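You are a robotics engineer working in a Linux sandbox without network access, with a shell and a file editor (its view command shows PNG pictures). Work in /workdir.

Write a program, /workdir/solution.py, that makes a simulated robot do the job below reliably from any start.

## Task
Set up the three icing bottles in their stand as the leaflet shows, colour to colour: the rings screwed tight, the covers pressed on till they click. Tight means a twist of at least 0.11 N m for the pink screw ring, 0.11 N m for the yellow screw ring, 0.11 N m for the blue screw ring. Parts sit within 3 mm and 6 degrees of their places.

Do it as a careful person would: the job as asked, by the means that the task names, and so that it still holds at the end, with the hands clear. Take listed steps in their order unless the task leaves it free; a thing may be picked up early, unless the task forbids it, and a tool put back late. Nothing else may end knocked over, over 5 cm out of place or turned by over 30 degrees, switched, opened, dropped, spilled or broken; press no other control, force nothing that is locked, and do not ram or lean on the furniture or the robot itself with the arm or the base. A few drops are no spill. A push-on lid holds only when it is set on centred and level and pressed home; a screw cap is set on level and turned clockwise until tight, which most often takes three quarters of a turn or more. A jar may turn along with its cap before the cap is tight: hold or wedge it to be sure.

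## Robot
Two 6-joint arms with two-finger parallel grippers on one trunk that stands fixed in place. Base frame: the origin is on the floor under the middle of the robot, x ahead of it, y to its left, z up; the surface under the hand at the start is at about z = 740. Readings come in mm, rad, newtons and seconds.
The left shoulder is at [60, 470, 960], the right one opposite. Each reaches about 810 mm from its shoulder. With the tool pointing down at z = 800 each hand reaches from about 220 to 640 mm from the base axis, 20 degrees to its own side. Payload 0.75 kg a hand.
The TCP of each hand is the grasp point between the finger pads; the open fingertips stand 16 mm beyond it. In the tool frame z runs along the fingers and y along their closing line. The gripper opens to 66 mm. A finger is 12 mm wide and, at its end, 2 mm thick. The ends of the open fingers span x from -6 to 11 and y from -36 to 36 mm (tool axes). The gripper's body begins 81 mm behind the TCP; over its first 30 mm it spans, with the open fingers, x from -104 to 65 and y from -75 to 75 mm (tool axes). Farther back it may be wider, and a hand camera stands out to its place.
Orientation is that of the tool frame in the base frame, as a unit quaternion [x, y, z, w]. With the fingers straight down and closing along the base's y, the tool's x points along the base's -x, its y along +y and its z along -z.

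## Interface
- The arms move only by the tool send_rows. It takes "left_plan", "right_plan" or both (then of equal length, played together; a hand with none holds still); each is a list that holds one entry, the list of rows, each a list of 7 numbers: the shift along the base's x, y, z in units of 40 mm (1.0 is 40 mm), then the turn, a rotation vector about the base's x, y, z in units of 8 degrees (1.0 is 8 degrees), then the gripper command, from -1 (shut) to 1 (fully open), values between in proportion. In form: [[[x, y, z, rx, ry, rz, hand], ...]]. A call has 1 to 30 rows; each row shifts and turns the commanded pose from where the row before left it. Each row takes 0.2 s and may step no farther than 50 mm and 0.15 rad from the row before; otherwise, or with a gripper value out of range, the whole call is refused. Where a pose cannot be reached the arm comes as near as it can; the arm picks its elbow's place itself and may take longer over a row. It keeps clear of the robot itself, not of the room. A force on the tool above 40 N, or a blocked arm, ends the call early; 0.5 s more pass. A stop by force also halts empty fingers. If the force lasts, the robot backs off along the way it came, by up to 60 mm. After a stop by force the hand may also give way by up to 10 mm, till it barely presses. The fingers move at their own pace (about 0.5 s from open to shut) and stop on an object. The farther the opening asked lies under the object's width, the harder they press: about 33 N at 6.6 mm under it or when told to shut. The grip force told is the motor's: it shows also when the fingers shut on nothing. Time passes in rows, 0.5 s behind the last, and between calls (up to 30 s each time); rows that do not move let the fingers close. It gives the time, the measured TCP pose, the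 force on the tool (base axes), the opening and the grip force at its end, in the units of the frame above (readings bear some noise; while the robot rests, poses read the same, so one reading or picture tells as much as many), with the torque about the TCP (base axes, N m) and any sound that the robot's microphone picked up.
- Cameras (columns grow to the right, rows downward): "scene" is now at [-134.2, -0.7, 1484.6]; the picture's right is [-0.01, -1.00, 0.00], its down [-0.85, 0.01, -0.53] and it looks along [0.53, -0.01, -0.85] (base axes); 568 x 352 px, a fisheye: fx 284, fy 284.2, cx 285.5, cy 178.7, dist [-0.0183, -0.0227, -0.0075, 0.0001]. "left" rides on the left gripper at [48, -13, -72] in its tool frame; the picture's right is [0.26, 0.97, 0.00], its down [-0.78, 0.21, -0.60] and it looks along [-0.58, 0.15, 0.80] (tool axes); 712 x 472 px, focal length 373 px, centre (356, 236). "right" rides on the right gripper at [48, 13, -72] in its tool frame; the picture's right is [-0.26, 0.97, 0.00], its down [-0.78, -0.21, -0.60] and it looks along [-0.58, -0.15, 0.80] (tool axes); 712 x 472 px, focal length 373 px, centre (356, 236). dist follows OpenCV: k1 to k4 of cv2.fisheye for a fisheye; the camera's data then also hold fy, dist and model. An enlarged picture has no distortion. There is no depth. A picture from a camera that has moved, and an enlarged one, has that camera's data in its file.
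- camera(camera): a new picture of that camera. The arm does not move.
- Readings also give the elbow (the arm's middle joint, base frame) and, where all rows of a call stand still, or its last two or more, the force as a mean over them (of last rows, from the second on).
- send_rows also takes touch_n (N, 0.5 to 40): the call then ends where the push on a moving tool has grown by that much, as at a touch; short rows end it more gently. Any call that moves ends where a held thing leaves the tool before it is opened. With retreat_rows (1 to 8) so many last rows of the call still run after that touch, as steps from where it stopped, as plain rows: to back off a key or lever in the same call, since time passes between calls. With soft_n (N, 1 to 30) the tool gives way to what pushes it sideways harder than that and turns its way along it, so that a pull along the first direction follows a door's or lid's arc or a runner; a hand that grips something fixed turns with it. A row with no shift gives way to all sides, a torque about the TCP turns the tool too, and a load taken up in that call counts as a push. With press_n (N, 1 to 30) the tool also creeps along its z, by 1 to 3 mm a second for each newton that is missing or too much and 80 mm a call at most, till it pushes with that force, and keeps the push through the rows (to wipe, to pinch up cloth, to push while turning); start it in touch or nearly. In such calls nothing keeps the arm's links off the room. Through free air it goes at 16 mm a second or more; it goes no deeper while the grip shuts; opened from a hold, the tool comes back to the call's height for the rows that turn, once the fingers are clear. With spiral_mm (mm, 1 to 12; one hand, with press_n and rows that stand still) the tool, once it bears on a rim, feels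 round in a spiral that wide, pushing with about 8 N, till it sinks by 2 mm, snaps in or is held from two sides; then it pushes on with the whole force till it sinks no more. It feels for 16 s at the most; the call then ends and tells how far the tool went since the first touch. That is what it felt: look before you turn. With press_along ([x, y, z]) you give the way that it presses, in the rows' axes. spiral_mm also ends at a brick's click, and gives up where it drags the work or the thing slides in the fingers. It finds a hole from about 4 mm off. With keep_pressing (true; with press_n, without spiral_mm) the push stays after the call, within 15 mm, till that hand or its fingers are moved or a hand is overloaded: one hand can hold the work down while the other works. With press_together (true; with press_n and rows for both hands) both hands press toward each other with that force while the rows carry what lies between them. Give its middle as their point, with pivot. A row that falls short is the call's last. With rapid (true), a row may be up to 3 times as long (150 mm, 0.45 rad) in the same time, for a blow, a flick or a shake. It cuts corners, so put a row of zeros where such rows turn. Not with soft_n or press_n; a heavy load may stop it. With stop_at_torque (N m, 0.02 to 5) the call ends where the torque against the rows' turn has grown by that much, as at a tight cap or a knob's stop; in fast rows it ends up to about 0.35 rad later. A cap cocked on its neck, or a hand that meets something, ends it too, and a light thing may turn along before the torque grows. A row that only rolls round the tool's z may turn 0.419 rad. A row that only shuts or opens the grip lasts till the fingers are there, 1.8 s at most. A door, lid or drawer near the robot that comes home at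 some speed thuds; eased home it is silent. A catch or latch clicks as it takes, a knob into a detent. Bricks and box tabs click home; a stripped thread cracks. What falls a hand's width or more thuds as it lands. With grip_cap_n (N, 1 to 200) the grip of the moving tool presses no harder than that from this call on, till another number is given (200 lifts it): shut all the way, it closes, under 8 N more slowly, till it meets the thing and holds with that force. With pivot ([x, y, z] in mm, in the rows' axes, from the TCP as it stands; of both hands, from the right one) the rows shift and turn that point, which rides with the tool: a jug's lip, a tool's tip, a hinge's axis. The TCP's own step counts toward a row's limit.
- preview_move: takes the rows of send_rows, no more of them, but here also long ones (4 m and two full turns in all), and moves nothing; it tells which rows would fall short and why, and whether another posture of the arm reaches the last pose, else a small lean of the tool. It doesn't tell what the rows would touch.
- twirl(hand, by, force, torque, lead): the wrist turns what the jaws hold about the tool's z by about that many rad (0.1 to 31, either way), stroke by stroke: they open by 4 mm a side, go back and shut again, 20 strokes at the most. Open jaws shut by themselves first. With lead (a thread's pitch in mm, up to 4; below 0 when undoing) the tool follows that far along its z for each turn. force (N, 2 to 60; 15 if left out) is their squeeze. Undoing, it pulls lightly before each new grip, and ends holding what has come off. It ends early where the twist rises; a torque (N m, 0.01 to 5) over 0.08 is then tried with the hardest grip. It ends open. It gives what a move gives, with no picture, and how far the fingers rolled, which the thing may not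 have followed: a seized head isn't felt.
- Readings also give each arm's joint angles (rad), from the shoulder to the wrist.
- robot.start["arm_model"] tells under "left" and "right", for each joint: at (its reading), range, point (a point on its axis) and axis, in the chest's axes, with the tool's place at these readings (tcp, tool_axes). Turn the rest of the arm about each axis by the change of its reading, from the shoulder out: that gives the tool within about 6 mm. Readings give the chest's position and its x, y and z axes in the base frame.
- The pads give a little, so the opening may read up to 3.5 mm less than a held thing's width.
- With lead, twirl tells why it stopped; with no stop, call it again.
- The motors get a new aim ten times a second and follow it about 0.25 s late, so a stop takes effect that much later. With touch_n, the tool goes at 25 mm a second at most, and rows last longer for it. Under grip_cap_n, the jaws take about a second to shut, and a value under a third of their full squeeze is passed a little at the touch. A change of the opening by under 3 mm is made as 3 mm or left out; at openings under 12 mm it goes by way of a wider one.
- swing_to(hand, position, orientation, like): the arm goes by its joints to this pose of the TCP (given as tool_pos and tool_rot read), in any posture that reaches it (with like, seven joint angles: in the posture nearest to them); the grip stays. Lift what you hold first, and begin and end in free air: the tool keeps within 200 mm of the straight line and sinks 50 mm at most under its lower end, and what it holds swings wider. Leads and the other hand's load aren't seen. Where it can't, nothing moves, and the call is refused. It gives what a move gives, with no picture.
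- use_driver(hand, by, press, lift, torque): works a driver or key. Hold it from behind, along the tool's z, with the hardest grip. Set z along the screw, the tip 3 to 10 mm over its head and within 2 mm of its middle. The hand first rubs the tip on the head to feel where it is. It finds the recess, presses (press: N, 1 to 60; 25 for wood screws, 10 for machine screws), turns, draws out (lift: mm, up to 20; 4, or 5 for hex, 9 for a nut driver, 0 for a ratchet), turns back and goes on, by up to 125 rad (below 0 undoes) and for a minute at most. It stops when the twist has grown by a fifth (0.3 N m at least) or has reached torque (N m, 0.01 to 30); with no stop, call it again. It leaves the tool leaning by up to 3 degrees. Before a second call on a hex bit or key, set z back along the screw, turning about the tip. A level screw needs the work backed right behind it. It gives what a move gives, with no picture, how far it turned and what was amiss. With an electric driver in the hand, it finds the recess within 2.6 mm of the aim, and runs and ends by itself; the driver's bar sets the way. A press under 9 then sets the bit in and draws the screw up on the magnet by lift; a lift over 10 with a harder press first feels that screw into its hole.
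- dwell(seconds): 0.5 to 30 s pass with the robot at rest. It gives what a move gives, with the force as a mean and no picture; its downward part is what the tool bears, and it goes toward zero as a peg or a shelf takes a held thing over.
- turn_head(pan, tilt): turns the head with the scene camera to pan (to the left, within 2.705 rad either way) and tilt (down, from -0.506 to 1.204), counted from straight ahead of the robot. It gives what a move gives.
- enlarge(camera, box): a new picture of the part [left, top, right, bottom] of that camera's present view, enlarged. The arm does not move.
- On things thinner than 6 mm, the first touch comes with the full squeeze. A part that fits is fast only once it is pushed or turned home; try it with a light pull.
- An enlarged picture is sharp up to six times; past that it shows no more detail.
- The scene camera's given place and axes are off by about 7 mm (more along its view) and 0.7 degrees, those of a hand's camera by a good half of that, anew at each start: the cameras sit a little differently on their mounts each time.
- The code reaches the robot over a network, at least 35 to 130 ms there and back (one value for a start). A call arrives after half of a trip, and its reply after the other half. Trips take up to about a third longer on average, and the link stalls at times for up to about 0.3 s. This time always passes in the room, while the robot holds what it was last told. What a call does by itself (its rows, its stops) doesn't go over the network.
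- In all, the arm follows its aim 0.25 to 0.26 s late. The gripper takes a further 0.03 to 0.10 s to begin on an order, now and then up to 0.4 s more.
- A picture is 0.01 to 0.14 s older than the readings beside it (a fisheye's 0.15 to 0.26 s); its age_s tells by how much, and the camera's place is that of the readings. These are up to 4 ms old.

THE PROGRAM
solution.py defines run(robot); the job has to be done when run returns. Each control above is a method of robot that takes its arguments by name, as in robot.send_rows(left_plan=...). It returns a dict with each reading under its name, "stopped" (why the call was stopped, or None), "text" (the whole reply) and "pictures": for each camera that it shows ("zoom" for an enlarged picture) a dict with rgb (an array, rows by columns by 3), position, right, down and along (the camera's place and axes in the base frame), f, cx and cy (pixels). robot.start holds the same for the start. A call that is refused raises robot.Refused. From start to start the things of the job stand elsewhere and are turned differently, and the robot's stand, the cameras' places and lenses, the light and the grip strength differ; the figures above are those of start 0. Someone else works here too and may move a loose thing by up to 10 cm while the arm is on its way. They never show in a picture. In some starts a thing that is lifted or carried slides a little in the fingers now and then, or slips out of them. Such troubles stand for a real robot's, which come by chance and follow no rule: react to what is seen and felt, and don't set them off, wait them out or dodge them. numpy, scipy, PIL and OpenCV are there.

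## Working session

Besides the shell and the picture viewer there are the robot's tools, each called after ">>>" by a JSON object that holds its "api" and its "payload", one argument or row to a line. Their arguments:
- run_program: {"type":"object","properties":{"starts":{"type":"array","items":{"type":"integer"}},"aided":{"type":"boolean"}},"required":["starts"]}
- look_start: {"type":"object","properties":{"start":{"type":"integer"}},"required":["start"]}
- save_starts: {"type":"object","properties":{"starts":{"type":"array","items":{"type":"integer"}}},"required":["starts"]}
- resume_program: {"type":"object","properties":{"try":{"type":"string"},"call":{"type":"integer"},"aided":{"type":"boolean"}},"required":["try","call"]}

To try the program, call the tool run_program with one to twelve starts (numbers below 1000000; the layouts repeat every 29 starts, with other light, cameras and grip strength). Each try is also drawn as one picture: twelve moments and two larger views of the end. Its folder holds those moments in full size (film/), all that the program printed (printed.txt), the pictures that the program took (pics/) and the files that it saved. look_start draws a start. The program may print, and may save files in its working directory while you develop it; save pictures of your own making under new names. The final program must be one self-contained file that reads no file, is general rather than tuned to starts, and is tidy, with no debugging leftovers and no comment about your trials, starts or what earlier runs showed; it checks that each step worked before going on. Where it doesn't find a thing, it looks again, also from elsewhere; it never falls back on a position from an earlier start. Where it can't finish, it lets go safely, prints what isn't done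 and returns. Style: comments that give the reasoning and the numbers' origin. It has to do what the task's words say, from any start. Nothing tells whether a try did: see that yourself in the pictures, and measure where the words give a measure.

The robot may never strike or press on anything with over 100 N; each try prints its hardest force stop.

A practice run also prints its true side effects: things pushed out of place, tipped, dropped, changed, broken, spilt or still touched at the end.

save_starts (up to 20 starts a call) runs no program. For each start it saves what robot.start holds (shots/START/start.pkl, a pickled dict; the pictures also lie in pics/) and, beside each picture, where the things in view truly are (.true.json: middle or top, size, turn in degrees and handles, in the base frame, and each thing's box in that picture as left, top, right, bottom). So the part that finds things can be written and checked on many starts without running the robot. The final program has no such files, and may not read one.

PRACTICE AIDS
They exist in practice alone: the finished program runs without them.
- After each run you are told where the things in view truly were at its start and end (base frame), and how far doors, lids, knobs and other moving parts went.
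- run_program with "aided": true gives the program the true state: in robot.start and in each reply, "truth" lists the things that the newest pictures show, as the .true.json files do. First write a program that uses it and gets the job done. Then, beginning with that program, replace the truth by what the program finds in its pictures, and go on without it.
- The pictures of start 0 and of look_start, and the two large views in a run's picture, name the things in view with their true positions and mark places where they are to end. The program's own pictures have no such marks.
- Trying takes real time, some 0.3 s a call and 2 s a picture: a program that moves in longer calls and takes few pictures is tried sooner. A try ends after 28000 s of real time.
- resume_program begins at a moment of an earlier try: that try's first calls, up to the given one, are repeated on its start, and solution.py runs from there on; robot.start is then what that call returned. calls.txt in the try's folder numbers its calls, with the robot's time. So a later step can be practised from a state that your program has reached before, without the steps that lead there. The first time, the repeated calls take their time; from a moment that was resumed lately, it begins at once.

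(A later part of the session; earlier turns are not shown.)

```bash
cd /workdir && sed -n 1400,1900p solution.py
```

```text
        arm.follow(path + arm.line_to(shifted(tool, UP * 18), 3, path[-1]))
        arm.home_in(point, apply(tool, point))

    # ---- taking

    def reach_round(self, thing, plan, room):
        """Brings the open fingers round the thing. `plan` gives the tool pose."""
        world, arm = self.world, self.arm
        arm.asked_opening = min(thing.width() + room, OPEN)
        for _ in range(3):      # a thing that turns up in a new place may still be on the move
            tool, before = plan(), thing.middle()
            hover = self.top_near(before, 15) - apply(tool, PINCH)[2] + 20
            arm.travel(self.behind(tool, hover + 15), self.cruise())
            world.belief.fade(thing, 1, [1, 1, 0, 0, 0, 0.02] if thing.holder else [2, 2, 0, 0, 0, 0.05])
            if thing not in world.look(arm, [world.stand, thing])[1]:
                if thing.holder is None:
                    thing.lose()
                raise Trouble(f'the {thing.name} is not where it was')
            if np.linalg.norm(thing.middle() - before) < 5:
                break
        self.come_down(plan(), PINCH, hover)
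        world.belief.fade(thing, 1, [0.5, 0.5, 0, 0, 0, 0.01])
        if thing not in world.look(arm, [thing])[1]:
            raise Trouble(f'the {thing.name} is not between the fingers')

    def grips(self, thing):
        """Whether the opening fits the thing. The pads give, so it reads about a millimetre less."""
        return abs(self.arm.opening + 1 - thing.width()) < 4

    def shut_on(self, thing):
        self.arm.grip(0)
        if not self.grips(thing):
            raise Trouble(f'the fingers have missed the {thing.name}')

    def pick(self, thing, seat):
        world, arm = self.world, self.arm
        self.reach_round(thing, lambda: self.plan(thing, seat.place(), self.ROOM), self.ROOM)
        self.shut_on(thing)
        held = inverse(arm.tool()) @ thing.place()
        held[1, 3] -= apply(held, UP * thing.waist)[1]
        world.put(thing, held, [0.7, 0.4, 0.7, 0.03, 0.03, 0.02], arm)
        arm.slide(shifted(arm.tool(), UP * 12), 3)
        arm.slide(shifted(arm.tool(), UP * 25), 8)
        if thing not in world.look(arm, [thing])[1]:
            raise Trouble(f'the {thing.name} is not in the hand')

    # ---- setting down

    def tool_for(self, thing, goal):
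        """The tool pose that brings the held thing to the goal."""
        tilt = np.arccos(abs(thing.pose[2, 2]))
        wish = self.handiest(thing, goal, tilt, 8)[1]
        if wish is None:
            raise Trouble(f'the {self.arm.hand} hand finds no way to set the {thing.name} in its place')
        yaw = yaw_of(wish @ thing.pose)
        if not thing.round:
            yaw += wrap(yaw_of(goal) - yaw, np.pi / 2)
        return upright(goal[:3, 3], yaw) @ inverse(thing.pose)

    def look_at_both(self, thing):
        """Looks afresh at the held thing and at the stand. Tells whether the stand was found."""
        world = self.world
        world.belief.fade(world.stand, 1, [0.7, 0.7, 0.1, 0, 0, 0.002])
        world.belief.fade(thing, 1, [0.3, 0.1, 0.3, 0.005, 0.01, 0.005])
        found = world.look(self.arm, [thing, world.stand])[1]
        if thing not in found:
            raise Trouble(f'the {thing.name} is not in the hand')
        return world.stand in found

    def bring_over(self, thing, seat):
        """Brings the held thing over its seat. Gives the height of the tallest thing there, above the seat."""
        arm = self.arm
        clear = self.top_near(seat.place()[:3, 3], 5) - seat.place()[2, 3]
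        tool = shifted(self.tool_for(thing, seat.place()), UP * (clear + 32))
        # The camera of a hand that leans far looks out over the seat, so the hand is set more upright.
        for most in (0.5, 0.15):
            pose = tool @ frame(turn((0, max(np.pi - lean_of(tool) - most, 0), 0)))
            arm.travel(tool if arm.chain.posture(pose) is None else pose, self.cruise())
            if self.look_at_both(thing):
                return clear
        raise Trouble(f'the {seat.base.name} is not where it was')

    def line_up(self, thing, seat, height, nudge):
        """Brings the held thing from this height to just above where it enters its seat.

        The nudge shifts it along the camera's view, the way in which a picture tells the least.
        """
        for _ in range(3):
            aside = nudge * unit(self.arm.eye()[:3, 2] * (1, 1, 0))
            tool = self.tool_for(thing, shifted(seat.place(), aside))
            self.come_down(shifted(tool, UP * (seat.entry + 3)), thing.pose[:3, 3], height)
            self.look_at_both(thing)
            if np.linalg.norm((self.miss(thing, seat) - aside)[:2]) < 0.8:
                break
            height = 0

    @staticmethod
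    def miss(thing, seat):
        return thing.place()[:3, 3] - seat.place()[:3, 3]

    def set_in(self, thing, seat):
        """Sets the held thing in its seat and lets go."""
        arm = self.arm
        height = self.bring_over(thing, seat) + 15 - seat.entry
        for nudge in (0, -0.5, -1, 0.5, 1, -2, 2):      # a part that lands on the rim is lifted and lined up anew
            self.line_up(thing, seat, height, nudge)
            for _ in range(3):      # the aim runs ahead of the hand, so one try may end short of any touch
                if arm.feel_down(self.miss(thing, seat)[2] + 8, 5):
                    break
            if self.miss(thing, seat)[2] < seat.bite:
                break
            height = 0
        else:
            raise Trouble(f'the {thing.name} does not go into its place')
        # A part that is held stiffly binds in its guide; eased a little, it slides home by its own weight.
        arm.grip(thing.width() + 3)
        self.world.put(thing, self.seated(thing, seat), self.SEATED, seat.base)
        self.let_go(thing, 14)

    @staticmethod
    def seated(thing, seat):
        """The pose that the thing takes in the seat, in the frame of the seat's base."""
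        yaw = yaw_of(inverse(seat.base.place()) @ thing.place())
        return upright(seat.pose[:3, 3], yaw if thing.round else yaw - wrap(yaw, np.pi / 2))

    def check(self, thing, seat):
        """Makes sure that a part sits as the task asks: within 3 mm and 6 degrees."""
        world, arm = self.world, self.arm
        for swing in (None, 0.5, -0.5):
            if swing is not None:
                pose = world.viewpoint(arm, thing.middle(), 150, swing, 0.1)
                if pose is None:
                    continue
                arm.travel(pose, self.cruise())
            fit = world.inspect(arm, thing, seat.entry)
            if fit is not None:
                found = inverse(seat.base.place()) @ fit.pose
                miss = found[:3, 3] - seat.pose[:3, 3]
                miss[2] = max(miss[2], 0)       # it cannot lie below its seat
                if np.linalg.norm(miss) < 2.8 and lean_of(found) < np.radians(6):
                    return
        if fit is None:
            thing.lose()
        else:
            world.put(thing, found, [1, 1, 2, 0.04, 0.04, 0.04], seat.base)
        raise Trouble(f'the {thing.name} does not sit in its place')

    def put_down(self, thing):
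        """Stands the held thing on a free spot of the table in front of this arm's shoulder."""
        world, arm = self.world, self.arm
        spots = [upright((x, arm.chain.shoulder[1] * share, TABLE)) for share in (0.8, 0.95) for x in (350, 290)]
        spot = max(spots, key=lambda spot: min(world.clearance(spot[:3, 3]), 60))
        tool = self.tool_for(thing, spot)
        arm.travel(shifted(tool, UP * 35), self.cruise())
        arm.slide(shifted(tool, UP * 12), 3)
        for _ in range(2):
            if arm.feel_down(20, 5):
                break
        arm.grip(thing.width() + 3)
        world.put_on_table(thing, thing.place())
        self.let_go(thing, 14)

    def let_go(self, thing, room):
        self.arm.grip(min(thing.width() + room, OPEN))
        self.withdraw(thing)

    def withdraw(self, thing):
        arm = self.arm
        height = self.top_near(thing.middle(), 15) - apply(arm.tool(), PINCH)[2] + 15
        path = arm.line_to(shifted(arm.tool(), UP * height), 6)
        arm.follow(path + arm.line_to(self.behind(arm.tool(), height + 10), 10, path[-1]))

    # ---- screwing and pressing

    def over(self, thing, height, point):
        """The upright tool pose whose point (tool frame) lies at this height on the thing's axis."""
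        axes = pointing(self.arm.chain.bearing(thing.middle()), 0)
        return frame(axes, apply(thing.place(), UP * height) - axes @ point)

    def screw(self, ring, seat):
        """Turns the ring down to the seat, stroke by stroke, and gives the twist at its end.

        The square pocket holds the bottle. The hand stays at one height, at which it has the
        ring's wall all the way and its fingertips keep clear of the bottle's shoulder.
        """
        arm = self.arm
        height = seat.pose[2, 3] + 23 - ring.pose[2, 3]
        self.reach_round(ring, lambda: self.over(ring, height, np.zeros(3)), 10)
        centred = arm.chain.solve(self.over(ring, height, np.zeros(3)), arm.true_joints())
        azimuth, turned, twist = arm.roll(), 0.0, 0.0
        while twist < self.TIGHT and turned < 2 * np.pi * (THREAD_TURNS + 1):
            # The other joints creep while the wrist rolls, so each stroke draws them back.
            arm.relax(1.5 * (centred - arm.true_joints()) * (1, 1, 1, 1, 1, 0))
            arm.roll_by(-self.STROKE / 2 - arm.roll())
            self.shut_on(ring)
            if arm.roll_by(self.STROKE, stop_at_torque=0.12) or arm.twist() > 0.16:
                twist = self.tighten()
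                arm.relax()
            turned += arm.roll() + self.STROKE / 2
            arm.grip(ring.width() + 10)
        arm.roll_by(azimuth - arm.roll())
        self.world.put(ring, self.seated(ring, seat), self.SEATED, seat.base)
        self.let_go(ring, 10)
        return twist

    def tighten(self):
        """Turns on in small steps while the ring resists. Gives the twist as the mean of two readings."""
        arm, twists = self.arm, [0.0]
        for _ in range(16):
            arm.roll_by(0.035)
            twists.append(arm.twist())
            # A twist that stays as low as the friction of the thread and the joint was a false stop.
            if np.mean(twists[-2:]) > self.TIGHT + 0.08 or (len(twists) > 6 and max(twists[-4:]) < 0.13):
                break
        return np.convolve(twists, (0.5, 0.5), 'valid').max()

    def press(self, cover):
        """Presses the cover home with the fingertips. Tells whether it has clicked."""
        world, arm = self.world, self.arm
        arm.asked_opening = cover.width() + 14
        arm.travel(self.behind(self.over(cover, cover.shape.height, TIPS), 35), self.cruise())
        if cover not in world.look(arm, [world.stand, cover])[1]:
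            raise Trouble(f'the {cover.name} is not where it was')
        arm.asked_opening = 12      # both fingertips then stand on its flat top
        self.come_down(self.over(cover, cover.shape.height + 2, TIPS), TIPS, 0)
        arm.push(np.r_[-UP * 3, 0, 0, 0], 2)
        for _ in range(16):         # a push fit takes 30 N at the most
            reply = arm.lean_on(3)
            if 'snap' in arm.sounds or reply['stopped'] or reply[arm.hand + '_force'][2] > 33:
                break
        arm.relax()
        self.withdraw(cover)
        return 'snap' in arm.sounds

    # ---- sliding the stand

    def crowding(self, waypoints):
        """By how much, on average, the stand would come nearer than 12 mm to anything on this way."""
        world = self.world
        rim = STAND.points[np.abs(STAND.points[:, 2] - STAND.levels[2, 0]) < 0.01][::2] + 4 * UP
        poses = [world.stand.pose] + waypoints
        rims = [apply(stepped(start, step_between(start, end) * share), rim)
                for start, end in zip(poses, poses[1:]) for share in np.linspace(0.1, 1, 10)]
        riders = [thing for thing in world.things if world.stand in thing.stack()]
        return np.mean(np.maximum(12 - world.clearance(np.array(rims), riders).min(axis=1), 0))

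    def slide_stand(self, waypoints):
        """Slides the stand through these poses, by the bottle in its middle."""
        world, arm, stand = self.world, self.arm, self.world.stand
        bottle = world.bottles['yellow']
        self.reach_round(bottle, lambda: self.plan(bottle, waypoints[-1] @ bottle.pose, 12, rigid=True), 12)
        self.shut_on(bottle)
        for goal in waypoints:
            hold = inverse(stand.pose) @ arm.tool()
            way = step_between(stand.pose, goal)[:3]
            # The stand's 8 N of friction leave it about 14 mm behind the soft arm's aim.
            arm.slide(shifted(goal, way * min(14 / np.linalg.norm(way), 1)) @ hold, 8, loaded=True)
            world.put_on_table(stand, arm.tool() @ inverse(hold))
            world.belief.fade(bottle, 1, [0.3, 0.3, 3, 0.02, 0.02, 0.02])
            world.look(arm, [stand])
        arm.relax()
        arm.grip(bottle.width() + 3)
        world.put(bottle, self.seated(bottle, Seat(stand, (0, 0, POCKET_Z))), self.SEATED, stand)
        world.belief.fade(stand, 1, [2, 2, 0, 0, 0, 0.02])
        self.let_go(bottle, 12)
        if stand not in world.look(arm, [stand])[1] or np.linalg.norm((stand.pose - goal)[:3, 3]) > 20:
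            raise Trouble('the stand has not come along')


# ---------------------------------------------------------------- the job

class Job:
    """The leaflet's steps in their order, each for all three bottles.

    No arm reaches both its board and all of the stand where that stands. So the
    stand is slid to the left arm, then to the right one, and at last back again.
    """
    TRIES = 6
    # All pockets then lie within 480 mm of that arm's shoulder, where it follows its aim well.
    BY_LEFT, MIDWAY, BY_RIGHT = (340, 160), (330, 0), (335, -160)

    def __init__(self, robot):
        self.world = world = World(robot)
        self.hands = left, right = Handler(world, world.left), Handler(world, world.right)
        self.home = None        # the stand's pose before it was first slid
        self.spot = None        # where the stand has been slid for the work at hand
        self.steps = steps = []
        # The seats follow from the shapes. A pocket is 26 deep. The coupler's foot of 10 sinks into the
        # bottle's mouth at 82. The nozzle rests on the coupler's flange, 3 higher, over a spout of 11.
        for c in ('yellow', 'blue', 'pink'):
            steps.append((f'{c} bottle in its pocket', left, self.mount, world.bottles[c],
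                          Seat(world.stand, (POCKET_X[c], 0, POCKET_Z), 26, 28)))
            if c == 'yellow':
                steps.append(('stand slid to the left arm', left, self.slide_to, self.BY_LEFT))
        for c, coupler in zip(COLOURS, world.couplers):
            steps.append((f'coupler on the {c} bottle', left, self.mount, coupler,
                          Seat(world.bottles[c], (0, 0, 72), 10, 8.5)))
        steps.append(('stand handed over', left, self.slide_to, self.MIDWAY))
        steps.append(('stand slid to the right arm', right, self.slide_to, self.BY_RIGHT))
        for c in COLOURS:
            steps.append((f'{NOZZLE_OF[c]} nozzle on the {c} bottle', right, self.mount, world.nozzles[c],
                          Seat(world.bottles[c], (0, 0, 85), 11, 10)))
        for c in COLOURS:
            steps.append((f'{c} ring screwed tight', right, self.screw_on, world.rings[c], world.bottles[c]))
        for c in COLOURS:
            steps.append((f'{c} cover clicked on', right, self.click_on, world.covers[c], world.rings[c]))
        steps.append(('stand handed back', right, self.slide_to, self.MIDWAY))
        steps.append(('stand slid back to its place', left, self.slide_home))

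    # ---- the steps; each can be taken up again after a mishap

    def mount(self, hand, thing, seat):
        if not thing.in_hand():
            self.world.seek(hand.arm, thing)
            hand.pick(thing, seat)
        hand.set_in(thing, seat)
        hand.check(thing, seat)

    def screw_on(self, hand, ring, bottle):
        # When tight, the ring's rim lies 71 up the bottle. Set on loosely, it rests on the top of the thread.
        tight = Seat(bottle, (0, 0, 71), THREAD_TURNS * PITCH + 6)
        loose = Seat(bottle, (0, 0, 71 + THREAD_TURNS * PITCH), 8, 12)
        if ring.holder is not bottle or ring.pose[2, 3] > loose.pose[2, 3] + 2:
            self.mount(hand, ring, loose)
        twist = hand.screw(ring, tight)
        hand.check(ring, tight)
        if twist < hand.TIGHT:
            raise Trouble(f'the {ring.name} does not get tight')

    def click_on(self, hand, cover, ring):
        seat = Seat(ring, (0, 0, 20), 5.5, 3)       # on the ring's collar, a millimetre above where it clicks
        if cover.holder is not ring or cover.pose[2, 3] > seat.pose[2, 3] + 2:
            hand.arm.sounds = ''
            self.mount(hand, cover, seat)
        if not hand.press(cover):
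            hand.check(cover, seat)
            raise Trouble(f'the {cover.name} does not click')

    def slide_to(self, hand, spot):
        """Slides the stand to the spot, or nearer the robot if something is in the way."""
        self.overlook(hand)
        pose = self.world.stand.pose
        if self.home is None:
            self.home = pose
        routes = []
        for x in range(spot[0], 255, -10):
            # From between the boards it first comes straight toward the robot.
            places = [(x, pose[1, 3])] * int(pose[0, 3] > spot[0] + 40) + [(x, spot[1])]
            routes.append([upright((*place, TABLE), self.squared(pose)) for place in places])
        self.slide(hand, routes)
        self.spot = spot, self.world.stand.pose

    def slide_home(self, hand):
        """Slides the stand back to its place, or as near it as there is room."""
        self.overlook(hand)
        pose = self.world.stand.pose
        shifts = sorted(itertools.product(range(0, -151, -10), range(-60, 61, 10), [0]), key=np.linalg.norm)
        goals = [shifted(self.home, shift) for shift in shifts]
        self.slide(hand, [[upright((pose[0, 3], goal[1, 3], TABLE), self.squared(pose)), goal] for goal in goals])

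    @staticmethod
    def squared(pose):
        return np.copysign(np.pi / 2, yaw_of(pose))

    def slide(self, hand, routes):
        """Takes the route with the most room; of two that are about as good, the one that ends nearer the first."""
        self.spot = None
        hand.slide_stand(min(routes, key=lambda route: hand.crowding(route)
                             + 0.02 * np.linalg.norm((route[-1] - routes[0][-1])[:3, 3])))

    # ---- keeping track

    def prepare(self):
        """Calibrates the arms and the cameras on the things of the job.

        A thing that is moved meanwhile would pass for an error of an arm; then it is all done again.
        """
        world = self.world
        world.forget()
        for arm in (world.left, world.right):
            side = np.sign(arm.chain.shoulder[1])
            arm.travel(frame(pointing(-side * np.pi / 2, 0), (330, side * 230, 960)), 960)
            world.gauge_fingers(arm)
            self.park(arm)
        world.survey()
        bottles, rings, nozzles = (list(kind.values()) for kind in (world.bottles, world.rings, world.nozzles))
        world.calibrate(world.left, [(bottles, [(260, 0, 10), (230, 45, 0), (230, -45, 5)]),
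                                     (world.couplers, [(220, 0, 0)]),
                                     ([world.stand], [(280, 0, 10), (250, 55, 10), (220, -30, 15)])])
        self.park(world.left)
        world.calibrate(world.right, [(rings, [(280, 0, 10), (240, 50, 0), (240, -50, 10), (220, 0, 25)]),
                                      ([world.stand], [(330, 0, 25)]),
                                      (nozzles, [(220, -20, 0)])])
        self.park(world.right)
        return not self.overlook(self.hands[0])

    @staticmethod
    def park(arm):
        """Takes the arm out of the way of the other one and of the scene camera."""
        pose = frame(pointing(0, 0), (320, np.sign(arm.chain.shoulder[1]) * 500, 980))
        if np.linalg.norm(arm.tool()[:3, 3] - pose[:3, 3]) > 40:
            arm.travel(pose, 980)

    def overlook(self, hand):
        """Brings the picture of the table up to date. Tells whether something has been moved."""
        self.park(hand.arm)
        moved = self.world.survey()
        self.world.seek(hand.arm, self.world.stand)
        return moved

    def recover(self, hand, afresh):
        """Gets the hand clear after a mishap and looks over the table. Afresh, it first puts its part down."""
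        hand.get_clear()
        self.overlook(hand)
        strayed = self.spot and np.linalg.norm((self.world.stand.pose - self.spot[1])[:3, 3]) > 40
        if hand.load() and (afresh or strayed):
            hand.put_down(hand.load())
        if strayed:
            self.slide_to(hand, self.spot[0])

    def next_step(self):
        _, hand, action, *arguments = self.steps[0]
        for attempt in range(self.TRIES):
            try:
                if attempt:
                    self.recover(hand, attempt % 2 == 0)
                for other in self.hands:
                    if other is not hand:
                        self.park(other.arm)
                action(hand, *arguments)
                del self.steps[0]
                return
            except Trouble:
                if attempt == self.TRIES - 1:
                    raise

    def work(self):
        for attempt in range(3):
            try:
                if self.prepare():
                    break
            except Trouble:
                if attempt == 2:
                    raise
                self.leave()
        while self.steps:
            self.next_step()

    def leave(self):
        """Leaves both hands empty and out of the way."""
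        for hand in self.hands:
            try:
                hand.get_clear()
                if hand.load():
                    hand.put_down(hand.load())
                self.park(hand.arm)
            except Trouble as trouble:
                print(f'The {hand.arm.hand} hand could not be put away: {trouble}.')


def run(robot):
    job = Job(robot)
    try:
        job.work()
    except Exception as error:      # whatever the cause, the hands are still to be put away
        print(f'Stopped: {error}.')
    job.leave()
    if job.steps:
        print('Not done: ' + ', '.join(step[0] for step in job.steps) + '.')
    else:
        print('All three bottles are set up.')
```

```bash
cd /workdir && cp solution.py tmp/final_v1.py && rm -rf tmp/src_v6 && cp -r src tmp/src_v6 && md5sum solution.py
```

```text
6c838a6d35d77a577c5aa75f23bfa5b7  solution.py
```

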